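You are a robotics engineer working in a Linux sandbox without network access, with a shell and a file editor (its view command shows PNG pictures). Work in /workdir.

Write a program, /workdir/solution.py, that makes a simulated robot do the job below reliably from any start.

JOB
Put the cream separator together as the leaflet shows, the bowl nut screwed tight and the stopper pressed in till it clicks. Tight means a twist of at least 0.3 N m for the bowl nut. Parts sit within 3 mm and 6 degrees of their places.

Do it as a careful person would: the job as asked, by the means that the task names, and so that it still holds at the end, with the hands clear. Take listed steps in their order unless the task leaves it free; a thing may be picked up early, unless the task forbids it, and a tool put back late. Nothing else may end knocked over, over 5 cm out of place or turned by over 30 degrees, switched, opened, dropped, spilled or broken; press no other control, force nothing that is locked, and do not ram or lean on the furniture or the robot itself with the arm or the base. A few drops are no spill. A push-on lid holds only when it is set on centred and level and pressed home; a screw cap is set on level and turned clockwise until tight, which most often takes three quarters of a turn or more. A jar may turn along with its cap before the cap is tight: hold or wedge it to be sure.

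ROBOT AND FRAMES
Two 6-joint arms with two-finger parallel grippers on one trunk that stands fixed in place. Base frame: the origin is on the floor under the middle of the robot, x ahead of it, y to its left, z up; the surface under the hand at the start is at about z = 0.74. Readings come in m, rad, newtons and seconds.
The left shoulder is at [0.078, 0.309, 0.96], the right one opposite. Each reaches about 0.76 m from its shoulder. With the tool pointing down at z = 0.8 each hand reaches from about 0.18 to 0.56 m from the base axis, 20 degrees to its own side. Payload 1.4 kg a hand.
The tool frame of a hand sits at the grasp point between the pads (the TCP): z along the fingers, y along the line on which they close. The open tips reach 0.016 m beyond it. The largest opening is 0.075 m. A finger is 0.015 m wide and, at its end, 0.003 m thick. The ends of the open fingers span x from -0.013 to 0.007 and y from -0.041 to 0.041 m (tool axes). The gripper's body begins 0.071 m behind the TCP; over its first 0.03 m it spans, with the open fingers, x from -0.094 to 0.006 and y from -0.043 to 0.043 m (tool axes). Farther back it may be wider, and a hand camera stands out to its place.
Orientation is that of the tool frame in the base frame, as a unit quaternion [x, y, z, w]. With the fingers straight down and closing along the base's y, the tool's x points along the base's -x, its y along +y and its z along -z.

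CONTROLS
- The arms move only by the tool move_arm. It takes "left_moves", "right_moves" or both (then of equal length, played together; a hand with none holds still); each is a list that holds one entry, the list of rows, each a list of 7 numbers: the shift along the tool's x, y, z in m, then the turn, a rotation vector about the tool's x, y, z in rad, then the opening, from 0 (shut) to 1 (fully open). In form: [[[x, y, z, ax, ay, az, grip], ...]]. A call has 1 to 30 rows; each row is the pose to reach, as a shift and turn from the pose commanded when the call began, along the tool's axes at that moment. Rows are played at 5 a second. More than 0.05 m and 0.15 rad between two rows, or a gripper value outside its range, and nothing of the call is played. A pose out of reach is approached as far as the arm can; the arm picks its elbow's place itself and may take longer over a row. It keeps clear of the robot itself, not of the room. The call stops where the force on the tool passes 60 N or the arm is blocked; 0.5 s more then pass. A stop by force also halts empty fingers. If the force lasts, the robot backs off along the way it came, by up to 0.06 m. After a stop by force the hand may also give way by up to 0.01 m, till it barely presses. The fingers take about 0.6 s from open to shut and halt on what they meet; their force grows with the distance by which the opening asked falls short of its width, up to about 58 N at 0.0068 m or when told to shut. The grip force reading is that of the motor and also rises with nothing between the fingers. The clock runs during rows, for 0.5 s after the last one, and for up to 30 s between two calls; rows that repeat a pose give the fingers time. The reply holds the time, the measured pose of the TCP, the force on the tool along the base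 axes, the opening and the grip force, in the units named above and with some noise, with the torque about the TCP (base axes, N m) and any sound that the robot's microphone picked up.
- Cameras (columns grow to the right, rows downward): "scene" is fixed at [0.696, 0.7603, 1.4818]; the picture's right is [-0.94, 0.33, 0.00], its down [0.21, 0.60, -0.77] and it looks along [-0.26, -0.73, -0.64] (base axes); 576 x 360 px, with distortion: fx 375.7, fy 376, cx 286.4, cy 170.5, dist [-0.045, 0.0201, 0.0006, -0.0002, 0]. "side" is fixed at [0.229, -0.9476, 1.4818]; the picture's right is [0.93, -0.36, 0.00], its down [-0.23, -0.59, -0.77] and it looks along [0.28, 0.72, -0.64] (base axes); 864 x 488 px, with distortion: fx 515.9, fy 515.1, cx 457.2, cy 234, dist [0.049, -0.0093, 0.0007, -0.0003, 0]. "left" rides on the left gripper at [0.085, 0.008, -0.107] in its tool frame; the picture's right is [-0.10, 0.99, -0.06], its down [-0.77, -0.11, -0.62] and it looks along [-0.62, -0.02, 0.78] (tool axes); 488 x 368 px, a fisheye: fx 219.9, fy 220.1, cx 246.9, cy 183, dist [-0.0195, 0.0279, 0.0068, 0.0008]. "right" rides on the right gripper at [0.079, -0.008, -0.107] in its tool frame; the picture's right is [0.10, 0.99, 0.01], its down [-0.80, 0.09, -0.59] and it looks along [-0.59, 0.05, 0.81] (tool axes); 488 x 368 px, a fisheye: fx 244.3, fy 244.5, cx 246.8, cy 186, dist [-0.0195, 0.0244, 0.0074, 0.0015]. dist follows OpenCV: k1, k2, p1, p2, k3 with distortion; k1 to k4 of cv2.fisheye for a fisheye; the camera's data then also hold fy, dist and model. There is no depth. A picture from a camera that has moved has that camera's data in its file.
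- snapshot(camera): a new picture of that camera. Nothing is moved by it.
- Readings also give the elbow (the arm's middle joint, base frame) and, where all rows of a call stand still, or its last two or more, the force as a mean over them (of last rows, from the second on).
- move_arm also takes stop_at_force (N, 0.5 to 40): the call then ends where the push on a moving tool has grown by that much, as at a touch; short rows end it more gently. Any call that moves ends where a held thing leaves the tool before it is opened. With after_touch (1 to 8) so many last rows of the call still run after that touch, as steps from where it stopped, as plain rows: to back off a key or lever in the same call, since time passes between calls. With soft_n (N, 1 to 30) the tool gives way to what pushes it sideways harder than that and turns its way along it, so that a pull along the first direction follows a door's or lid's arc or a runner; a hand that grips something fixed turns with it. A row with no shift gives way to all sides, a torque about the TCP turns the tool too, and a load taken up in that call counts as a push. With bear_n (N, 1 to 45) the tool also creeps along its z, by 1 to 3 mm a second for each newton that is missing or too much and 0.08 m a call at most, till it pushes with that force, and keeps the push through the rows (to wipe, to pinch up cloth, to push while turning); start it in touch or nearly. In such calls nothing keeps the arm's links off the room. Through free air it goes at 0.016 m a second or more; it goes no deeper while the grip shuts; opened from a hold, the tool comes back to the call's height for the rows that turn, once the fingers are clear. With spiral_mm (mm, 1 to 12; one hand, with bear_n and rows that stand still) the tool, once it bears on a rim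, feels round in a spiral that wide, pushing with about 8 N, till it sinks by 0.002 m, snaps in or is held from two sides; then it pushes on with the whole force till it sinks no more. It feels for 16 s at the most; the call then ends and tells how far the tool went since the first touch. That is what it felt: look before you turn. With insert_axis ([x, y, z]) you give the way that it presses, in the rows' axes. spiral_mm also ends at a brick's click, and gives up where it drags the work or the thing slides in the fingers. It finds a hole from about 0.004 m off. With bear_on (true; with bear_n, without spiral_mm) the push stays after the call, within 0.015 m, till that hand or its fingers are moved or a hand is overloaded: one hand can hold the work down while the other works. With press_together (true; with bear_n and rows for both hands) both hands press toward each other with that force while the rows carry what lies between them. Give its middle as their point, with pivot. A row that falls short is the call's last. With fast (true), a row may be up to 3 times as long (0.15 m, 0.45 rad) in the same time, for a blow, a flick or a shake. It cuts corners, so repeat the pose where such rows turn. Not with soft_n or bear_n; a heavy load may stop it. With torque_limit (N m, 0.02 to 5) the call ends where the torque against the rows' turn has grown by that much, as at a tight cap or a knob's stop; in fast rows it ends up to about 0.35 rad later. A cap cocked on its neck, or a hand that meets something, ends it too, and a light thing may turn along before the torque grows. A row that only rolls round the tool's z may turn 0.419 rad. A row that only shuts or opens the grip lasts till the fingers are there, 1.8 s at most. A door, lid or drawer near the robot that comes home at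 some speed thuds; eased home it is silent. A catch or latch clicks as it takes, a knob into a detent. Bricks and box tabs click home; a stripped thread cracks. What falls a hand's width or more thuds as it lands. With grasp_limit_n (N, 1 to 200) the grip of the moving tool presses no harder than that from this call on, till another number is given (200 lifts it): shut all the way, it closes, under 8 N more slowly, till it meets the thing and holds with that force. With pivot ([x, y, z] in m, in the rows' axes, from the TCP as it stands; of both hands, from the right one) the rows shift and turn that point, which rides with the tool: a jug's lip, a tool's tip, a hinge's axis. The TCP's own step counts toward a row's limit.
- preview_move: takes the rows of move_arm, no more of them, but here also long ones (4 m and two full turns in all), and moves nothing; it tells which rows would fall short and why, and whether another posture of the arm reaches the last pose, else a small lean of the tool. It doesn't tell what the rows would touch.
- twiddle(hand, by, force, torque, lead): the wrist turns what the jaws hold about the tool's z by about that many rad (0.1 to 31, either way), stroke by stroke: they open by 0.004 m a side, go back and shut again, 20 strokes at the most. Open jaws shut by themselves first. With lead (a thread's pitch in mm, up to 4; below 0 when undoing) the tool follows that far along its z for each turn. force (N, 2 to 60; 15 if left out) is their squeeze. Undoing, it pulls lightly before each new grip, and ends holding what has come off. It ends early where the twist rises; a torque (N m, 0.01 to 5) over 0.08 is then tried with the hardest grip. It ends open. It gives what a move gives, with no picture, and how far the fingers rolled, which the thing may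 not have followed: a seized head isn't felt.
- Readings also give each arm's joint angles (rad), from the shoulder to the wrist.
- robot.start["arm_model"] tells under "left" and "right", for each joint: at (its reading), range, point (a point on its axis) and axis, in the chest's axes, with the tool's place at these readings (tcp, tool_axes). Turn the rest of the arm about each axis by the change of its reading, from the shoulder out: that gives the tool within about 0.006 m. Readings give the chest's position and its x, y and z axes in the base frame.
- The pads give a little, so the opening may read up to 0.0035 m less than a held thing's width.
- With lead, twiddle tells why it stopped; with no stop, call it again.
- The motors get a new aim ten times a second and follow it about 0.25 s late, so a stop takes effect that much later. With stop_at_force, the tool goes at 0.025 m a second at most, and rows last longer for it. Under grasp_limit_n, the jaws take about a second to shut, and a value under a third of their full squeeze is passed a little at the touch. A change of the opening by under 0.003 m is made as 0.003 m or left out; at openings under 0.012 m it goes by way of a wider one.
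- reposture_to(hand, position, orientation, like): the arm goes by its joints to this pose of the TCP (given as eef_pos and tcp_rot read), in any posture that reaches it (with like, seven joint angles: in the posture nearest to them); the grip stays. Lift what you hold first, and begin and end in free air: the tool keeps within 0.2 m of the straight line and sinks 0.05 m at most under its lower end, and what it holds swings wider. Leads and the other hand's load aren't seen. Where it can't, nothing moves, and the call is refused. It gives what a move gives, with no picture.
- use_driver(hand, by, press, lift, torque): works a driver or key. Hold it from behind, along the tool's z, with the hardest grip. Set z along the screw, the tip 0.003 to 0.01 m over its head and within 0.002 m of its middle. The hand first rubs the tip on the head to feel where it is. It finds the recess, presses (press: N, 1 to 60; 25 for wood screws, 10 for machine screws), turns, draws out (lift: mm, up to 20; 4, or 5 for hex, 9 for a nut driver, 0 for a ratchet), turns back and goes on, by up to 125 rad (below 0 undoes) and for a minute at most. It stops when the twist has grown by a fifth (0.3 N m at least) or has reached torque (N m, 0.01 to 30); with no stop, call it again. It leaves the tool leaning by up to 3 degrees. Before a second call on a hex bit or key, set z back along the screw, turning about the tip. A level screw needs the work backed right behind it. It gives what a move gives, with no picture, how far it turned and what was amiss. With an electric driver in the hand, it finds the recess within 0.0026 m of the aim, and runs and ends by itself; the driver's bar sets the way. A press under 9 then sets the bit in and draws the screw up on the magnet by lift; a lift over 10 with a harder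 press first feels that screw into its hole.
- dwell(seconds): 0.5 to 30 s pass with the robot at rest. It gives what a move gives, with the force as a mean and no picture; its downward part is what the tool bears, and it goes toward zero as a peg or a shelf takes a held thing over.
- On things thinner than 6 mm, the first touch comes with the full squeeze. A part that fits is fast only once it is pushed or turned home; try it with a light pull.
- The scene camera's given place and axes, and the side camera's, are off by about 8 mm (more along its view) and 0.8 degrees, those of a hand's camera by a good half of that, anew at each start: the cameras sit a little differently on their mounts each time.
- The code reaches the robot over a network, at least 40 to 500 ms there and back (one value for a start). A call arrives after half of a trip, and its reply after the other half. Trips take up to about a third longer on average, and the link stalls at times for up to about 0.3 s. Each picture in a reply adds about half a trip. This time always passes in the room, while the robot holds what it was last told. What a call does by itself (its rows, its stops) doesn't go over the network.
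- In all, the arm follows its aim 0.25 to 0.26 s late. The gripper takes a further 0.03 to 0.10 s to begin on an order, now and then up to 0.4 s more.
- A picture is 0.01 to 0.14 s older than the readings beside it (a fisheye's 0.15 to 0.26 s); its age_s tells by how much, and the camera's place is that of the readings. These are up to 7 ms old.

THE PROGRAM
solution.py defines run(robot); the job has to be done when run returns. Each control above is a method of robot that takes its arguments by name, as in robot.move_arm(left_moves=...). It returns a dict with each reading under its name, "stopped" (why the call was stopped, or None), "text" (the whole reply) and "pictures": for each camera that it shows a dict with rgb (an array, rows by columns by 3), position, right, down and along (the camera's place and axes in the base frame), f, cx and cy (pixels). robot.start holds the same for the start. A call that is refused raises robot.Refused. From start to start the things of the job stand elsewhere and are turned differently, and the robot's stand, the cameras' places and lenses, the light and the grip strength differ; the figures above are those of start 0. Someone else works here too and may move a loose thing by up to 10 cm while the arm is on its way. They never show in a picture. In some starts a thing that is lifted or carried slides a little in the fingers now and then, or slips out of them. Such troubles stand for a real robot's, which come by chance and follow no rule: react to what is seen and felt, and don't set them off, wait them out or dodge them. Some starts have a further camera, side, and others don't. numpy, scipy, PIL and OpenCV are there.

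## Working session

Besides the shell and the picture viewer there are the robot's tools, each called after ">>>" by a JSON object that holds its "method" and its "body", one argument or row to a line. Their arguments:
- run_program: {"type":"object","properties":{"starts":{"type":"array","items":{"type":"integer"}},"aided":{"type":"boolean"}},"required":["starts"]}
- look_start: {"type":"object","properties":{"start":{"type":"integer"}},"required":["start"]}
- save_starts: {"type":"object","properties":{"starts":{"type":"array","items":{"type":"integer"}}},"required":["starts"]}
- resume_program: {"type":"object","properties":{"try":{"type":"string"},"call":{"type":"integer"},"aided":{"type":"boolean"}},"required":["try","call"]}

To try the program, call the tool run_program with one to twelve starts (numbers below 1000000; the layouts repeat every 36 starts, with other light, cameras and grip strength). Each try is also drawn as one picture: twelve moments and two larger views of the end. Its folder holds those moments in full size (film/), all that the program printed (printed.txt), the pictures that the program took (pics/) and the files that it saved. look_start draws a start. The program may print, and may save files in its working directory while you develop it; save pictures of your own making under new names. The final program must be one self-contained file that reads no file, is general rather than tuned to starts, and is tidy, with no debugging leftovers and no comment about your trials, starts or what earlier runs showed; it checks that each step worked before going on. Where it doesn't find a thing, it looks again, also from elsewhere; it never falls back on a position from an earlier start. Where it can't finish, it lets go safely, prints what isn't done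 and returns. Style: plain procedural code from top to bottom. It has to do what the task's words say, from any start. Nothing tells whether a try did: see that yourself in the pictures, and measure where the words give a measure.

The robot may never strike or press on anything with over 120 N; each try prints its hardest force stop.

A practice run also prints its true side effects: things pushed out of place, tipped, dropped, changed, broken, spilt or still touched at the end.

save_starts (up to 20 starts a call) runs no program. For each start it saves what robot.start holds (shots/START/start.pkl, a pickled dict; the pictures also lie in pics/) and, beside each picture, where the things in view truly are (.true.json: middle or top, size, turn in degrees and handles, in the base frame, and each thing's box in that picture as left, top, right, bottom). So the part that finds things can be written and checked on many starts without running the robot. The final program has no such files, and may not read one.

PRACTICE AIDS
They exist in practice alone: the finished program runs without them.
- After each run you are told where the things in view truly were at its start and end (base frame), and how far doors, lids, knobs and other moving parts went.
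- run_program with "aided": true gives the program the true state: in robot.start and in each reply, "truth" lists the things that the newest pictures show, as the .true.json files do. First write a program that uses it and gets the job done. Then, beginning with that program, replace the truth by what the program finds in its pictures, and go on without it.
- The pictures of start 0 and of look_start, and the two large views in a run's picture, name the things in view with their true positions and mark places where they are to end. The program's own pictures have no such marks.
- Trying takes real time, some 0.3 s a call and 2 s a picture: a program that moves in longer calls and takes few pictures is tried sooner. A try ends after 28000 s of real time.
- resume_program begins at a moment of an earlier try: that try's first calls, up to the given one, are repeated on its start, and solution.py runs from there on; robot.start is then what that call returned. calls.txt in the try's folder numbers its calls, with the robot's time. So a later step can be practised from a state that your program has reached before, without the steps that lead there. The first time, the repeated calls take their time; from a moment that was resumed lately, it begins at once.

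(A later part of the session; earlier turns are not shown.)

```bash
cd /workdir/dev; cat src/f_fit.py
```

```text
# ---------------------------------------------------------------- picking and placing

IN_HAND = np.array([0.0015, 0.0005, 0.0015, 0.025, 0.05, 0.025])
JUST_PUT = np.array([0.0015, 0.0015, 0.003, 0.03, 0.03, 0.03])
SEATED = np.array([0.0005, 0.0005, 0.0008, 0.003, 0.003, 0.02])


def go(hand, pose, width=None):
    goal = joints_for(hand, pose)
    known["goal"] = hand, goal
    if leeway(goal) < -0.012:
        raise Trouble("a pose is out of reach")
    if room(hand, goal[None], arm_blocks(OTHER[hand]), table=False)[0] < 0.03:
        park(OTHER[hand])
    travel(hand, goal, width)


def rise(hand, height, speed=0.25):
    """Takes the tool straight up, as far as the arm reaches."""
    poses = frame(z=np.linspace(0, height, 25)) @ hand_pose(hand)
    reached = np.r_[leeway(joints_for(hand, poses[1:])) > -0.01, False].argmin()
    if reached:
        glide(hand, poses[reached], speed)


def gripping(hand):
    return arms[hand]["width"] > 0.0003 and arms[hand]["order"] == 0


def close_on(thing, hand, grip):
    """Shuts the fingers and checks by their width that they have the part."""
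    set_fingers(hand, 0)
    say(' shut', arms[hand]["width"], round(mm(grip[2]), 4))
    if not (gripping(hand) and -0.0045 < arms[hand]["width"] - mm(grip[2]) < 0.0015):
        set_fingers(hand, opening(grip))
        raise Trouble("the fingers missed the %s" % thing["kind"])


def take_hold(thing, hand, grip, hold):
    kind = thing["kind"]
    above = frame(z=approach_height(kind, grip))
    go(hand, above @ resting(thing) @ hold, opening(grip))
    doubt_place(hand, 0.002)
    look(hand)
    say('pick', kind, hand, thing["match"], untwist(inv(above @ resting(thing) @ hold) @ hand_pose(hand)) * 1e3)
    if (thing["match"] or 0) < 0.25 and not thing["home"]:
        forget(thing)
        raise Trouble("the %s is not where it was" % kind)
    settle(hand, above @ resting(thing) @ hold, 0.2 * grip[3] * MM)
    glide(hand, resting(thing) @ hold, 0.2)
    look(hand)
    say(' down', thing["match"], untwist(inv(resting(thing) @ hold) @ hand_pose(hand)) * 1e3)
    if (hand_pose(hand) - resting(thing) @ hold)[2, 3] > 0.007:
        raise Trouble("the fingers do not get down round the %s" % kind)
    settle(hand, resting(thing) @ hold, 0.0018)
    close_on(thing, hand, grip)
    if thing["parent"] == "table":
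        thing["origin"] = spot = resting(thing)
        if kind in RACKED and spot[2, 3] > known["x"][TABLE] + 0.018 and len(under(spot)) < 2:
            add_thing("peg", "table", frame(*spot[:2, 3], known["x"][TABLE]), STANDING)
    tool = hand_pose(hand)
    aside = (inv(tool) @ pose_of(thing) @ hold)[1, 3]
    attach(thing, hand, tool @ frame(y=-aside) @ inv(tool) @ pose_of(thing), np.zeros(6))
    loosen(thing, IN_HAND / 2)
    thing.update(grip=grip, hold=hold, lifted=False, mishaps=0)


def check_hold(thing):
    """Sees how a part lies in the fingers, since it may have slid; tells whether it is still held well."""
    hand = thing["parent"]
    if not gripping(hand):
        raise Trouble("the %s has slipped out" % thing["kind"])
    held = inv(hand_pose(hand)) @ pose_of(thing)
    loosen(thing, IN_HAND)
    picture = look(hand)
    trials, tool, pads = [(thing["match"] or 0, snapshot_of_knowledge())], hand_pose(hand), frame(z=0.0095)
    if trials[0][0] < 0.36:
        for slide, swing in itertools.product(np.arange(0, 0.04, 0.008), np.arange(-0.6, 0.7, 0.3)):
            restore(trials[0][1])
            slid = inv(tool) @ frame(z=-slide) @ tool @ held
            attach(thing, hand, tool @ pads @ frame(ry=swing) @ inv(pads) @ slid, np.zeros(6))
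            loosen(thing, IN_HAND * 2.5)
            trials.append(((sight(picture, thing) or 0) - 0.07, snapshot_of_knowledge()))
        restore(max(trials, key=lambda trial: trial[0])[1])
        say('WIDE', max(t[0] for t in trials))
    moved = untwist(inv(hand_pose(hand)) @ pose_of(thing) @ thing["hold"])
    say(' hold', thing["match"], moved * 1e3, arms[hand]["width"], true_of(thing))
    return norm(moved[:3]) < 0.012 and norm(moved[3:]) < 0.25


def bringing(thing, pose):
    """The tool's pose that has the held thing at this pose."""
    return pose @ frame(rz=thing["spin"]) @ inv(pose_of(thing)) @ hand_pose(thing["parent"])


def over_seat(thing, height):
    return bringing(thing, seat_of(thing["kind"]) @ frame(z=height))


def off_seat(thing):
    """A thing's shift from its seat, its lean and its turn."""
    pose = inv(seat_of(thing["kind"])) @ pose_of(thing)
    return np.r_[pose[:3, 3], lean(pose), heading(pose)]


def in_guide(thing):
    off = off_seat(thing)
    return norm(off[:2]) < 0.005 and off[2] < entry_height(thing["kind"]) - 0.0005 and off[3] < 0.15


def line_up(thing):
    """Brings a held part to just over its guide, checked by both hands' cameras."""
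    hand, entry = thing["parent"], entry_height(thing["kind"])
    heights = np.linspace(clear_height(thing), entry + 0.01, 9)
    height = heights[np.minimum(leeway(joints_for(hand, over_seat(thing, heights))), 0.1).argmax()]
    go(hand, over_seat(thing, height))
    check_hold(thing)
    tell('above', thing)
    settle(hand, over_seat(thing, min(height, entry + 0.02)), 0.004)
    glide(hand, over_seat(thing, entry + 0.008), 0.3)
    view_thing(OTHER[hand], thing)
    look(OTHER[hand])
    tell('other', thing)
    if (thing["match"] or 0) < 0.25:
        check_hold(thing)
    settle(hand, over_seat(thing, entry + 0.003), 0.001)
    tell('entry', thing)


def sink(thing, height):
    """Lowers a part to this height over its seat without leaning on it; tells whether it got there."""
    for beyond in (0.0005, 0.0035):
        r = glide(thing["parent"], over_seat(thing, height - beyond), 0.12, touching=True)
        tell('lowered', thing, r)
        if off_seat(thing)[2] < height + 0.002:
            break
    return off_seat(thing)[2] < height + 0.0025


def lower(thing, height):
    """Lets a part down its guide; if it catches on the way, looks again and feels round."""
    hand, angle = thing["parent"], np.linspace(0, 3 * np.pi, 49)
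    for radius in (0, 0.002, 0.004, 0, 0.006, 0.009):
        if sink(thing, height):
            return
        say('WIGGLE', radius)
        if radius:
            reach = radius * np.minimum(1, np.minimum(angle, angle[::-1]) / 1.5)
            glide(hand, over_seat(thing, max(off_seat(thing)[2] - 0.003, height)), force=2.0)
            sweep(hand, frame(reach * np.cos(angle), reach * np.sin(angle)) @ aimed_pose(hand), 0.07, force=2.0)
        else:
            glide(hand, over_seat(thing, off_seat(thing)[2] + 0.002), 0.1)
            check_hold(thing)
            look(OTHER[hand])
            tell('relook', thing)
    if not sink(thing, height + 0.0015):
        raise Trouble("the %s does not go down" % thing["kind"])


def jostle():
    """Allows for each ring of the separator having shifted and turned a little, with all that rests on it."""
    rings = [thing for kind in ORDER[ORDER.index("milk spout"):] for thing in stack() if thing["kind"] == kind]
    for level in range(len(rings)):
        spread = np.zeros((3, len(known["x"])))
        for thing in rings[level:]:
            spread[:2, thing["at"][:3]] = 0.0004 * pose_of(thing)[:2, :3]
            spread[2, thing["at"][5]] = 0.04 * ("spout" in thing["kind"])
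        known["P"] += spread.T @ spread


def let_go(thing, parent, pose):
    """Takes the strain off the arm, opens the fingers and draws them up; the part is left at about this pose."""
    hand = thing["parent"]
    if arms[hand]["touching"]:
        glide(hand, hand_pose(hand), touching=True)
    set_fingers(hand, opening(thing["grip"]))
    attach(thing, parent, pose, JUST_PUT if parent == "base" else STANDING)
    jostle()
    rise(hand, approach_height(thing["kind"], thing["grip"]))
    look(hand)
    thing["best"] = thing["match"] or 0
    look(OTHER[hand])
    thing["best"] = max(thing["best"], thing["match"] or 0)
    tell('released %.2f' % thing["best"], thing)


def leave_on_seat(thing):
    off = off_seat(thing)
    height = 0 if thing["kind"] in ("disc", "float", "stopper") else off[2]
    let_go(thing, "base", seat_of(thing["kind"]) @ frame(z=height, rz=off[4]))


def set_down(thing, spot=None):
    """Puts a held part on this spot; failing that, a disc goes back on its peg and another part on a free spot."""
    hand, place = thing["parent"], None
    if spot is None and "disc" in thing["kind"]:
        spot = thing["origin"]
    if spot is not None:
        place = best_place(thing, spot[None], under(spot), 0.03, 0.02)
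    if place is None:
        place = best_place(thing, free_spots(thing), [], 0.03, 0.5)
    if place is None:
        raise Trouble("there is no place to put the %s down" % thing["kind"])
    if norm(pose_of(thing)[:3, 3] - place[:3, 3]) > 0.035:
        go(hand, bringing(thing, frame(z=0.03) @ place))
        check_hold(thing)
    settle(hand, bringing(thing, frame(z=max(pose_of(thing)[2, 3] - place[2, 3], 0.005)) @ place), 0.002)
    glide(hand, bringing(thing, frame(z=-0.003) @ place), 0.15, touching=True)
    let_go(thing, "table", frame(*pose_of(thing)[:2, 3], place[2, 3], rz=heading(pose_of(thing))))


# ---------------------------------------------------------------- turning and pressing

TIGHT = 0.55


def about(thing, angle):
    """A turn about the upright through a thing."""
    foot = frame(*pose_of(thing)[:3, 3])
    return foot @ frame(rz=angle) @ inv(foot)


def free_turn(hand, thing, way):
    """How far the hand can turn about a thing on the separator: anticlockwise if way is 1, clockwise if -1."""
    angles = way * np.arange(0, 181, 2.5) * DEG
    easy = ease(hand, about(thing, angles) @ hand_pose(hand), 0.05, stack(), 0.004)
    reached = np.minimum.accumulate(easy) > min(easy[0], 0.05) - 0.01
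    return way * np.max(abs(angles) * (reached & (easy >= min(0.15, 0.6 * easy[reached].max()))))


def grip_anew(thing):
    """Opens the fingers round a part that stands on the separator, turns back and grips it again."""
    hand, height = thing["parent"], off_seat(thing)[2]
    set_fingers(hand, opening(thing["grip"]))
    attach(thing, "base", seat_of(thing["kind"]) @ frame(z=height, rz=off_seat(thing)[4]), SEATED * 2)
    back = free_turn(hand, thing, 1)
    sweep(hand, about(thing, np.linspace(0, back, 33)) @ aimed_pose(hand), 1.1)
    thing["rest"] = thing["rest"] @ frame(rz=back)
    look(hand)
    settle(hand, resting(thing) @ thing["hold"], 0.0015)
    tell('anew', thing)
    close_on(thing, hand, thing["grip"])
    attach(thing, hand, pose_of(thing), np.zeros(6))
    loosen(thing, IN_HAND / 3)
    thing["spin"] = off_seat(thing)[4]


def stroke(thing, angle, speed, torque):
    """Turns a held part on its seat under a light push; tells whether the twist reached this torque."""
    hand = thing["parent"]
    if not arms[hand]["force"]:
        glide(hand, over_seat(thing, off_seat(thing)[2] - 0.001), force=2.5)
    poses = about(thing, np.linspace(0, angle, 33)) @ aimed_pose(hand)
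    reply = sweep(hand, poses, speed, force=2.5, torque_limit=torque)
    thing["spin"] = off_seat(thing)[4]
    tell('stroke %.0f' % (angle / DEG), thing, reply)
    return bool(reply["stopped"])


def turn_onto_shaft(spindle):
    """Turns the spindle until its socket drops onto the motor's square shaft."""
    lower(spindle, entry_height("spindle"))
    for _ in range(16):
        if off_seat(spindle)[2] < 0.0045:
            break
        angle = free_turn(spindle["parent"], spindle, -1)
        if angle > -5 * DEG:
            grip_anew(spindle)
        else:
            stroke(spindle, max(angle, -12 * DEG), 0.3, 0.25)
    lower(spindle, 0)


def pull_tight(nut):
    """Winds up the wrist against the nut in small steps; gives the twist that the nut bears."""
    hand, twists = nut["parent"], [0, 0]
    while min(twists[-2:]) < TIGHT and len(twists) < 14:
        reply = sweep(hand, about(nut, np.linspace(0, -0.025, 5)) @ aimed_pose(hand), 0.2, touching=True)
        twists.append(reply[hand + "_torque"][2])
    say('  twists', twists[2:], reply[hand + "_finger_force"])
    return min(twists[-2:])


def screw_tight(nut):
    nut.update(lifted=False, spin=off_seat(nut)[4])
    for _ in range(70):
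        angle = free_turn(nut["parent"], nut, -1)
        if stroke(nut, angle, 0.5 if off_seat(nut)[2] < 0.003 else 1.1, 0.3):
            if free_turn(nut["parent"], nut, -1) > -0.3:
                grip_anew(nut)
            if pull_tight(nut) > 0.7 * TIGHT:
                if off_seat(nut)[2] < 0.0035:
                    nut["tight"] = True
                    return
                say('COCKED')
                stroke(nut, free_turn(nut["parent"], nut, 1), 0.5, 1.0)
        grip_anew(nut)
    raise Trouble("the nut does not get tight")


def best_hold(thing, grip, holds, push):
    """The hand and the hold for working on a part of the separator, pushing down with up to this force."""
    options, tools = [], resting(thing) @ holds
    for hand in SIDES:
        q = joints_for(hand, tools)
        merit = ease(hand, tools, opening(grip), stack(), approach_height(thing["kind"], grip))
        merit = np.minimum(merit, leeway(q + push * give(q)) / 0.2 + 0.3).clip(0, 0.5)
        merit *= np.exp(-abs(q[:, 4]) - 0.6 * abs(lean(tools) - 155 * DEG))
        options.append((merit.max(), hand, holds[merit.argmax()]))
    merit, hand, hold = max(options, key=lambda option: option[0])
    say('best hold', thing["kind"], merit, hand, 180 - lean(hold) / DEG)
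    if merit <= 0:
        raise Trouble("neither hand can work on the %s" % thing["kind"])
    return hand, grip, hold


def take_knob(stopper, push):
    grip = GRIPS["stopper"][0]
    take_hold(stopper, *best_hold(stopper, grip, grip_pose(grip, PITCHES[:, None], TURNS).reshape(-1, 4, 4), push))
    return stopper["parent"]


def press_home(stopper):
    """Grips the stopper's knob and pushes it straight down, each time harder, until it clicks."""
    hand = take_knob(stopper, 50)
    play(hand, [arms[hand]["aim"]] * 5, force=14.0)
    for peak in range(19, 56, 5):
        if known["clicked"] or off_seat(stopper)[2] < -0.025:
            break
        ramp = np.arange(14, peak + 1, 5)
        reply = play(hand, [arms[hand]["q"]] * (2 * len(ramp) + 1), force=np.r_[ramp, peak, ramp[::-1]])
        tell('press %d w %.4f' % (peak, arms[hand]["width"]), stopper, reply)
    play(hand, [arms[hand]["q"]] * 3, force=6.0)
    play(hand, [arms[hand]["q"]] * 3, touching=True)
    tell('relaxed', stopper)
    leave_on_seat(stopper)


def off_axis(thing):
    return pose_of(thing)[:2, 3] - pose_of(named("base"))[:2, 3]


def centre(stopper):
    """Draws the hopper, by its stopper, back over the base's axis; the rings' play adds up."""
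    hand = take_knob(stopper, 0)
    goal = off_axis(stopper) - off_axis(named("hopper"))
    for _ in range(8):
        miss = goal - off_axis(stopper)
        if norm(miss) > 0.0007:
            r = glide(hand, frame(*unit(miss) * 0.0015) @ aimed_pose(hand), 0.1, touching=True)
            say('  centre', miss * 1e3, r[hand + '_contact_force'])
    for kind in ("float chamber", "float", "hopper"):
        attach(named(kind), "base", frame(*-off_axis(named(kind))) @ pose_of(named(kind)), SEATED * 2)
    leave_on_seat(stopper)


def straighten(spout):
    """Turns a spout that has been dragged round back to its place, by its pipe."""
    reach, _, height = SHAPES[spout["kind"]]["solids"][1]["place"][:3] @ [0, 0, 0.06, 1] / MM
    grip = (0, height - 10, 14, 20)
    take_hold(spout, *best_hold(spout, grip, frame(mm(reach)) @ grip_pose(grip, PITCHES, np.pi), 0))
    hand = spout["parent"]
    sweep(hand, about(spout, np.linspace(0, -off_seat(spout)[4], 9)) @ aimed_pose(hand), 0.1, touching=True)
    leave_on_seat(spout)
    pin(spout)


# ---------------------------------------------------------------- the job

def pin(thing):
    off = off_seat(thing)
    attach(thing, "base", seat_of(thing["kind"]) @ frame(*off[:2] / 3, off[2], rz=off[4]), SEATED)


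def pick(thing):
    """Takes a part up, and puts it down again if it slides or has to stop over for another grip."""
    hand, grip, hold, thing["spin"], spot = choose(thing)
    on_table = thing["parent"] == "table"
    take_hold(thing, hand, grip, hold)
    thing["lifted"] = True
    rise(hand, 0.035 if on_table else clear_height(thing))
    if not check_hold(thing) and on_table:
        say('SLID')
        thing["spin"], spot = 0, thing["origin"]
    if spot is not None:
        set_down(thing, spot)


def fit(thing):
    """Takes a held part to its seat, or puts it down if this grip will not do."""
    kind = thing["kind"]
    if thing["mishaps"] > 2 or best_place(thing, seat_of(kind)[None], stack(), entry_height(kind) + 0.01, 0.02) is None:
        return set_down(thing)
    line_up(thing)
    if kind == "spindle":
        turn_onto_shaft(thing)
    elif kind == "nut":
        lower(thing, entry_height("nut"))
        screw_tight(thing)
    elif kind == "float":
        settle(thing["parent"], over_seat(thing, 0.0025), 0.0007)
        tell('hover', thing)
    else:
        lower(thing, {"disc": 0.014, "stopper": 0.007}.get(kind, 0))
    return leave_on_seat(thing)


def advance(thing):
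    """Does the next step for a part that is not yet in its place."""
    entered = thing["parent"] == "base" and in_guide(thing)
    if thing["parent"] in SIDES:
        fit(thing)
    elif entered and thing["kind"] == "stopper":
        press_home(thing)
    elif entered and thing["kind"] == "nut":
        take_hold(thing, *choose(thing)[:3])
        screw_tight(thing)
        leave_on_seat(thing)
    else:
        pick(thing)


def inspect(thing):
    """Looks again, with both hands, for a part that should be on the separator."""
    attach(thing, "base", seat_of(thing["kind"]) @ frame(z=0.002, rz=thing["spin"]), JUST_PUT * [3, 3, 2, 3, 3, 4])
    thing["best"] = 0
    for hand in SIDES:
        view_thing(hand, thing)
        look(hand)
        thing["best"] = max(thing["best"], thing["match"] or 0)
    tell('INSPECTED %.2f' % thing["best"], thing)


def is_home(thing):
    kind = thing["kind"]
    if thing["parent"] != "base":
        return False
    if thing["best"] < 0.3:
        inspect(thing)
    if thing["best"] < 0.3:
        forget(thing)
        raise Trouble("the %s is not on the separator" % kind)
    off = abs(off_seat(thing))
    placed = norm(off[:2]) < (0.0017 if kind == "float" else 0.0028) and off[2] < 0.003 and off[3] < 4 * DEG
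    turned = "spout" not in kind or off[4] < 3 * DEG
    return placed and turned and {"nut": thing.get("tight"), "stopper": known["clicked"]}.get(kind, True)


def back_off():
    """After a step has failed, gets both hands clear and sees whether a held part is still there."""
    for hand in SIDES:
        thing = held_by(hand)
        if thing or arms[hand]["touching"]:
            play(hand, [arms[hand]["q"]] * 4, touching=True)
        at_seat = thing and norm(off_seat(thing)[:2]) < 0.03
        if thing and not gripping(hand):
            say('LOST', thing["kind"], pose_of(thing)[:3, 3] * 1e3, arms[hand]["width"])
            attach(thing, "base", seat_of(thing["kind"]), JUST_PUT)
            thing["best"] = 0
            if not at_seat:
                forget(thing)
            set_fingers(hand, opening(thing["grip"]))
            rise(hand, 0.04)
        elif at_seat and not thing["lifted"]:
            leave_on_seat(thing)
        elif thing:
            thing["mishaps"] += 1
            rise(hand, max(clear_height(thing) - off_seat(thing)[2], 0.002) if at_seat else 0.02)
        elif room(hand, arms[hand]["q"][None])[0] < 0.02:
            rise(hand, 0.04)


def attempt(step, *arguments):
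    """Does a step and gives its result; if it fails, the hands back off and that posture is shunned for a while."""
    try:
        if known["stuck"]:
            back_off()
            known["stuck"] = False
        return step(*arguments)
    except (Trouble, known["robot"].Refused) as trouble:
        say('TROUBLE', trouble)
        print("A step failed: %s." % str(trouble).split(";")[0])
        known["shunned"].append(known["goal"])
        known["stuck"] = True
        return None


def work_on(kind):
    """Does one step towards getting a part of this kind into its place; tells whether it is there."""
    loose = [thing for thing in things if thing["kind"] == kind and not thing["home"]]
    if missing(kind) and not any(thing["parent"] != "table" for thing in loose):
        return survey()
    thing = max(loose, key=lambda thing: (thing["parent"] != "table", pose_of(thing)[0, 3]))
    if not is_home(thing):
        return advance(thing)
    for covered in [t for t in stack() if t["kind"] == "disc" and t["home"]]:
        forget(covered)
    pin(thing)
    thing["home"] = True
    known["done"].append(kind)
    say('HOME', kind)
    return True


def true_up(closely):
    """Corrects a spout that has been dragged round, or the hopper if it is off the axis; tells whether all was well."""
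    spouts = [thing for kind in ("milk spout", "cream spout") for thing in stack() if thing["kind"] == kind]
    for hand, spout in zip(SIDES, spouts):
        if closely or abs(off_seat(spout)[4]) > 3 * DEG:
            pipe_pose = scaled(pose_of(spout), size_of(spout)) @ SHAPES[spout["kind"]]["solids"][1]["place"]
            view(hand, apply(pipe_pose, np.outer(np.linspace(0, 0.07, 8), [0, 0, 1])), [spout], 0.4)
            jostle()
            look(hand)
            tell('check ' + spout["kind"], spout)
    for spout in spouts:
        if abs(off_seat(spout)[4]) > 3.5 * DEG:
            return straighten(spout)
    say('axis', *[(off_axis(t) * 1e3) for t in stack()])
    if known["done"] == ORDER and norm(off_axis(named("hopper"))) > 0.002:
        return centre(named("stopper"))
    return True


def get_ready():
    for hand in SIDES:
        if hand_pose(hand)[2, 3] < 0.97:
            rise(hand, 0.99 - hand_pose(hand)[2, 3], 1.0)
    survey()
    return not any(map(missing, ORDER))


def install(kind):
    """Gets a part of this kind into its place, trying again where a step fails; tells whether it is there."""
    known.update(shunned=[], clicked=False)
    rounds = known["rounds"]
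    for _ in range(24):
        if attempt(work_on, kind):
            return True
        if known["rounds"] > rounds + 4 or len(known["shunned"]) > 9:
            break
    return False


def clear_hands():
    for hand in SIDES:
        if held_by(hand):
            set_down(held_by(hand))
    for hand in [*SIDES] * 2:
        park(hand)
    return True


def run(robot):
    begin(robot)
    true = True
    any(attempt(get_ready) for _ in range(3))
    for kind in ORDER:
        if not install(kind):
            break
        true = any(attempt(true_up, tries or kind == "stopper") for tries in range(6))
    any(attempt(clear_hands) for _ in range(4))
    left = ORDER[len(known["done"]):] + ["lining up the spouts and the hopper"] * (not true)
    print("Not done: " + ", ".join(left) if left else "The separator is put together.")
```

```bash
cd /workdir/dev; cat src/a_model.py
```

```text
"""Puts the cream separator together.

The shapes of the parts are fitted to the edges in the hand cameras' pictures. One Kalman filter holds the
places of all things together with the errors of both arms, so every look also calibrates the arm that took it.
Poses are 4 x 4 matrices in metres; shapes are given in millimetres at nominal size.
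"""
import itertools

import cv2
import numpy as np
from scipy.spatial import ConvexHull
from scipy.spatial.transform import Rotation

MM = 0.001
DEG = np.pi / 180
SIDES = {"left": 1, "right": -1}
OTHER = {"left": "right", "right": "left"}
ORDER = ["spindle", *["disc"] * 6, "top disc", "hood", "nut", "milk spout", "cream spout", "float chamber", "float",
         "hopper", "stopper"]


# ---------------------------------------------------------------- geometry

def twist(v):
    """Pose from a shift and a rotation vector."""
    v = np.asarray(v, float)
    pose = np.zeros(v.shape[:-1] + (4, 4))
    pose[..., :3, :3] = Rotation.from_rotvec(v[..., 3:].reshape(-1, 3)).as_matrix().reshape(v.shape[:-1] + (3, 3))
    pose[..., :3, 3] = v[..., :3]
    pose[..., 3, 3] = 1
    return pose


def untwist(pose):
    turn = Rotation.from_matrix(pose[..., :3, :3].reshape(-1, 3, 3)).as_rotvec()
    return np.concatenate([pose[..., :3, 3], turn.reshape(pose.shape[:-2] + (3,))], -1)


def frame(x=0.0, y=0.0, z=0.0, rx=0.0, ry=0.0, rz=0.0):
    return twist(np.stack(np.broadcast_arrays(x, y, z, rx, ry, rz), -1))


def inv(pose):
    return np.linalg.inv(pose)


def apply(pose, points):
    return points @ np.swapaxes(pose[..., :3, :3], -1, -2) + pose[..., None, :3, 3]


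def norm(v):
    return np.linalg.norm(v, axis=-1)


def unit(v):
    return v / (norm(v)[..., None] + 1e-12)


def wrap(angle):
    return (angle + np.pi) % (2 * np.pi) - np.pi


def heading(pose):
    return np.arctan2(pose[..., 1, 0], pose[..., 0, 0])


def lean(pose):
    return np.arccos(np.clip(pose[..., 2, 2], -1, 1))


def solid(profile, place=np.eye(4)):
    """Solid of revolution from (radius, height) corners, with a table of the distances from it."""
    profile = np.array(profile + profile[:1], float)
    inside = np.zeros((2 * int(profile[:, 1].max()) + 241, 2 * int(profile[:, 0].max()) + 121), np.uint8)
    cv2.fillPoly(inside, [np.round(2 * profile + [0, 120]).astype(np.int32)], 1)
    distance = cv2.distanceTransform(1 - inside, cv2.DIST_L2, 5) - cv2.distanceTransform(inside, cv2.DIST_L2, 5)
    radius, height = profile.max(0) * MM
    corners = np.array(list(itertools.product((-radius, radius), (-radius, radius), (0, height))))
    return {"profile": profile * MM, "place": place, "distance": distance * MM / 2, "corners": corners}


def block(low, high, gap=25):
    """Convex block between two level rectangles (x0, x1, y0, y1, z), as planes and as a cloud of points."""
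    corners = np.array([[[(r[i], r[2 + j], r[4]) for r in (low, high)] for j in (0, 1)] for i in (0, 1)], float)
    shares = [np.linspace(0, 1, 2 + int(norm(np.diff(corners, axis=k)).max() / gap)) for k in range(3)]
    cloud = np.einsum("ia,jb,kc,ijkd->abcd", *[np.array([1 - s, s]) for s in shares], corners)
    planes = np.unique(ConvexHull(corners.reshape(-1, 3) * MM).equations.round(5), axis=0)
    return {"planes": planes, "cloud": cloud.reshape(-1, 3) * MM, "corners": corners.reshape(-1, 3) * MM}


def box(x0, x1, y0, y1, z0, z1, gap=30):
    return block((x0, x1, y0, y1, z0), (x0, x1, y0, y1, z1), gap)


def polyline(*corners):
    return [np.array(pair, float) * MM for pair in zip(corners, corners[1:])]


def rectangle(x, y, z):
    return polyline((x, y, z), (-x, y, z), (-x, -y, z), (x, -y, z), (x, y, z))


def shape(*solids, blocks=(), lines=()):
    return {"solids": solids, "blocks": blocks, "lines": lines}


def pipe(height, slope):
    return solid([(0, 0), (7, 0), (7, 74), (0, 74)], frame(54 * MM, 0, height * MM, ry=np.pi / 2 + slope))


# ---------------------------------------------------------------- shapes of the things and of the robot

SHAPES = {
    "base": shape(solid([(0, 6.5), (59.6, 6.5), (64, 27.5), (60, 39.5), (54, 39.5), (46.6, 61), (47, 76), (55, 86.7),
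                         (55, 103.2), (51.9, 103.2), (51.9, 94), (15, 94), (15, 97.5), (0, 97.5)]),
                  blocks=[box(-68, 68, -75, 75, 0, 6.5), box(-6, 6, -6, 6, 97, 109), box(54, 75, -14, 14, 36, 56)],
                  lines=rectangle(68, 75, 6.5)),
    "spindle": shape(solid([(0, 0), (34, 0), (34, 4.5), (27, 4.5), (12.5, 19.5), (8.8, 19.5), (8.8, 65.5),
                            (7, 68), (0, 68)])),
    "disc": shape(solid([(27.5, 0), (29, 0.7), (13.4, 16.9), (9.6, 17), (9.6, 16), (12.8, 16)])),
    "top disc": shape(solid([(27.5, 0), (29, 1), (13.7, 17.3), (11.8, 17.3), (11.8, 30), (9.4, 30), (9.4, 15.5),
                             (13, 15.5)])),
    "hood": shape(solid([(31, 0), (33.5, 0), (33.5, 23), (16, 43), (16, 53), (9.2, 53), (9.2, 43), (31, 22)])),
    "nut": shape(solid([(9, 0), (14.5, 0), (14.5, 12), (9, 12)])),
    "milk spout": shape(solid([(49, 0), (51, 0), (51, 7), (55, 7), (55, 43), (51.8, 43), (51.8, 15), (43, 15),
                               (42, 33), (24.5, 48), (22.5, 48), (40, 31), (40, 12), (49, 12)]), pipe(26, 0.15)),
    "cream spout": shape(solid([(49, 0), (51, 0), (51, 7), (55, 7), (55, 30), (51.8, 30), (51.8, 12), (18, 24.3),
                                (49, 10)]), pipe(19, 0.09)),
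    "float chamber": shape(solid([(3, 0), (51, 0), (51, 7), (55, 7), (55, 46), (51.8, 46), (51.8, 19),
                                  (29.2, 19), (29.2, 23), (25.5, 23), (25.5, 19), (3, 19)])),
    "float": shape(solid([(0, 0), (23.8, 0), (23.8, 7.5), (6.6, 10.5), (6.8, 21), (0, 23.5)])),
    "hopper": shape(solid([(6.2, 0), (51, 0), (51, 7), (55, 7), (100, 43), (100, 81), (96.8, 81), (96.8, 44.7),
                           (53, 9.3), (12, 9.5), (12, 24.5), (8, 24.5), (6.2, 21.2)])),
    "stopper": shape(solid([(0, 0), (4.8, 0), (5.7, 14.3), (10.3, 14.3), (10.3, 17.1), (5.55, 17.1), (5.55, 66.3),
                            (11.6, 66.3), (11.6, 81), (10, 83), (0, 83)])),
    "rack": shape(blocks=[box(-80, 80, -160, 160, 0, 10, 500)], lines=rectangle(80, 160, 10)),
    "leaflet": shape(blocks=[block((0, 20, -212, 212, 0), (152, 172, -212, 212, 263), 500)],
                     lines=polyline((0, 212, 2), (0, -212, 2), (152, -212, 263), (152, 212, 263), (0, 212, 2))),
    "peg": shape(solid([(0, 10), (14, 10), (14, 41), (7, 41), (7, 46), (0, 46)])),
}
FINGER_EDGE = [(-45.2, 39.1, -32.8), (-16, 37.2, 0.9), (-4, 37.4, 15.1), (6.1, 37.5, 15.3), (7.8, 39.3, 13),
               (8, 43.9, -13.4), (8.1, 58.8, -49.9), (10.9, 57.6, -55.5)]
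SHAPES["fingers"] = shape(lines=polyline(*FINGER_EDGE) + polyline(*[(x, -y, z) for x, y, z in FINGER_EDGE]))

FINGER = [block((-4, 7, 0, 3, 16), (-28, 8, 0, 6.5, -13), 7), block((-28, 8, 0, 6.5, -13), (-68, 8, 0, 21.5, -50), 17),
          block((-68, 9, 0, 21.5, -50), (-95, 11, 0, 21.5, -64), 23)]
PALM = [dict(box(-95, 10, -50, 50, -87, -58), cloud=box(-95, 8, -45, 45, -90, -66, 24)["cloud"]),
        box(-74, -14, -30, 30, -195, -87, 31)]
CAMERA = box(-14, 14, -14, 14, -28, -1)
BRACKET = box(-15, 85, -14, 14, -134, -114)
LINKS = [box(-36, 36, -36, 36, 0, 300, 80), box(-35, 275, -33, 33, 28, 92, 45), box(-32, 105, -33, 33, -33, 105, 40)]
TRUNK = [(box(-150, 155, -425, 425, 790, 838, 500), np.eye(4))] + [
    (box(15, 105, -45, 45, 838, 960, 500), frame(y=0.3 * side)) for side in SIDES.values()]
DOWN = np.diag([-1.0, 1, -1, 1])
SHOULDER = {hand: frame(0.06, 0.3 * side, 0.96) for hand, side in SIDES.items()}
LOWEST = np.array([-2.0, -1.2, 0.5, -1.52, -1.5, -2.03])
HIGHEST = np.array([2.0, 2.0, 2.6, 1.52, 1.5, 2.03])


def links(q):
    """Upper arm, forearm, wrist and tool in the shoulder's frame."""
    upper = frame(rz=q[..., 0]) @ frame(0.02, ry=q[..., 1])
    fore = upper @ frame(z=0.264, ry=q[..., 2] - np.pi / 2)
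    wrist = fore @ frame(0.245, 0, 0.06, ry=q[..., 3] - np.pi / 2) @ frame(z=-0.074)
    tool = wrist @ frame(rx=q[..., 4]) @ frame(rz=q[..., 5]) @ DOWN @ frame(0.044, 0, 0.1663)
    return upper, fore, wrist, tool


def solve(tool):
    """Joint angles for a tool pose in the shoulder's frame; out of reach, the elbow comes out beyond its range."""
    wrist = (tool @ [-0.044, 0, -0.1663, 1])[..., :3]
    yaw = np.arctan2(wrist[..., 1], wrist[..., 0])
    m = frame(rz=-yaw) @ tool @ DOWN
    pitch = np.arctan2(m[..., 0, 2], m[..., 2, 2])
    x = norm(wrist[..., :2]) - 0.02 + 0.074 * np.sin(pitch)
    z = wrist[..., 2] + 0.074 * np.cos(pitch)
    upper, fore = 0.264, np.hypot(0.245, 0.06)
    bend = np.arccos(np.clip((x * x + z * z - upper ** 2 - fore ** 2) / (2 * upper * fore), -1, 1))
    shoulder = np.arctan2(x, z) - np.arctan2(fore * np.sin(bend), upper + fore * np.cos(bend))
    elbow = bend + np.arctan2(0.06, 0.245)
    return np.stack([yaw, shoulder, elbow, pitch + np.pi - shoulder - elbow,
                     -np.arcsin(np.clip(m[..., 1, 2], -1, 1)), np.arctan2(m[..., 1, 0], m[..., 1, 1])], -1)


def leeway(q):
    """Angle left to the nearest end of a joint's range."""
    return np.minimum(q - LOWEST, HIGHEST - q).min(-1)


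def attitude(yaw, pitch):
    """Tool turned so that its fingers point down and, by pitch, outward along yaw."""
    return frame(rz=yaw) @ frame(ry=-np.asarray(pitch)) @ DOWN


# ---------------------------------------------------------------- what is known: the filter's state

SCALE, TABLE = 0, 1
ARM_SIGMA = np.r_[np.array([0.6, 0.6, 1.2, 3.5, 1.5, 2.5]) * DEG,  # joint offsets
                  np.full(4, 0.3 * DEG), 0.001,                    # sag, play in the first joint
                  0.012, 0.004, 0.008, 0.01, 0.02, 0.003,          # the shoulder's seat
                  np.full(3, 0.003),                               # the hand's length
                  0.004, 0.004, 0.005, np.full(3, 0.007),          # the camera's seat
                  np.full(3, 0.0006), np.full(3, 0.002)]           # wobble, which changes with the posture
ARM = {"left": np.arange(2, 34), "right": np.arange(34, 66)}
PLAY = 0.0018
STANDING = np.array([0.004, 0.004, 0.0003, 0.002, 0.002, 0.08])
known = {}
arms = {}
things = []


def hand_pose(hand, q=None, slack=None, x=None):
    """Where the tool truly is at the joint readings q."""
    q = arms[hand]["q"] if q is None else q
    slack = arms[hand]["slack"] if slack is None else slack
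    c = (known["x"] if x is None else x)[..., ARM[hand]]
    tool = links(q + joint_errors(c, q, slack))[-1]
    return SHOULDER[hand] @ twist(c[..., 11:17]) @ tool @ hand_error(c)


def joint_errors(c, q, slack):
    lever = np.sin(np.concatenate([np.cumsum(q[..., 1:4], -1), q[..., 4:5]], -1))
    sag = c[..., 6:10] * lever
    nothing = 0 * sag[..., :1]
    return c[..., :6] + np.concatenate([nothing - (PLAY + c[..., 10:11]) * slack, sag, nothing], -1)


def hand_error(c):
    return twist(np.concatenate([c[..., 17:20] + c[..., 26:29], c[..., 29:32]], -1))


def joints_for(hand, pose, slack=0.0):
    """Joint readings at which the tool truly has this pose."""
    c = known["x"][ARM[hand]]
    q = solve(inv(SHOULDER[hand] @ twist(c[11:17])) @ pose @ inv(hand_error(c)))
    return q - joint_errors(c, q - c[:6], slack)


def mount(hand, x=None):
    return arms[hand]["mount"] @ twist((known["x"] if x is None else x)[..., ARM[hand][20:26]])


def camera_pose(hand, x=None):
    return hand_pose(hand, x=x) @ mount(hand, x)


def parent_pose(parent, x):
    if parent in SIDES:
        return hand_pose(parent, x=x)
    return frame(z=x[..., TABLE]) if parent == "table" else pose_of(named(parent), x)


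def pose_of(thing, x=None):
    x = known["x"] if x is None else x
    return parent_pose(thing["parent"], x) @ thing["rest"] @ twist(x[..., thing["at"]])


def size_of(thing, x=None):
    scale = (known["x"] if x is None else x)[..., SCALE]
    return np.full_like(scale, thing.get("size", 1)) if thing["kind"] in ("fingers", "leaflet") else scale


def named(kind):
    return next((thing for thing in things if thing["kind"] == kind), None)


def attach(thing, parent, pose, sigma):
    """Forget what was known of a thing's place: it now rides on parent, at about this pose."""
    at = thing["at"]
    thing.update(parent=parent, rest=inv(parent_pose(parent, known["x"])) @ pose)
    known["x"][at] = 0
    known["P"][at, :] = known["P"][:, at] = 0
    known["P"][at, at] = np.square(sigma)


def loosen(thing, sigma):
    """Allow for a held thing having moved in the fingers; sigma is in the tool's axes."""
    spread = untwist(inv(thing["rest"]) @ twist(np.diag(sigma) * 1e-3) @ thing["rest"]) * 1e3
    known["P"][np.ix_(thing["at"], thing["at"])] += spread.T @ spread


def add_thing(kind, parent, pose, sigma):
    thing = {"kind": kind, "home": False, "match": None, "at": len(known["x"]) + np.arange(6)}
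    known["x"] = np.r_[known["x"], np.zeros(6)]
    known["P"] = np.pad(known["P"], (0, 6))
    attach(thing, parent, pose, sigma)
    things.append(thing)
    return thing


def forget(thing):
    things[:] = [other for other in things if other is not thing]


def scaled(pose, size):
    return pose @ np.diag([size, size, size, 1])


def hand_blocks(hand, width):
    """The hand's blocks with their places in the tool's frame."""
    camera = mount(hand)
    parts = [(b, np.eye(4)) for b in PALM] + [(CAMERA, camera), (BRACKET, frame(y=camera[1, 3] / 2))]
    return parts + [(b, np.diag([1, side, 1, 1]) @ frame(y=width / 2)) for b in FINGER for side in (1, -1)]


def link_blocks(hand, q):
    c = known["x"][ARM[hand]]
    return [(b, SHOULDER[hand] @ twist(c[11:17]) @ link) for b, link in zip(LINKS, links(q + c[:6]))]


def arm_blocks(hand):
    tool, arm = hand_pose(hand), arms[hand]
    return link_blocks(hand, arm["q"]) + [(b, tool @ place) for b, place in hand_blocks(hand, arm["width"])]


def bodies(chosen):
    """Solids and blocks of these things with their places, size included."""
    found = []
    for thing in chosen:
        pose, form = scaled(pose_of(thing), size_of(thing)), SHAPES[thing["kind"]]
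        found += [(s, pose @ s["place"]) for s in form["solids"]] + [(b, pose) for b in form["blocks"]]
    return found
```

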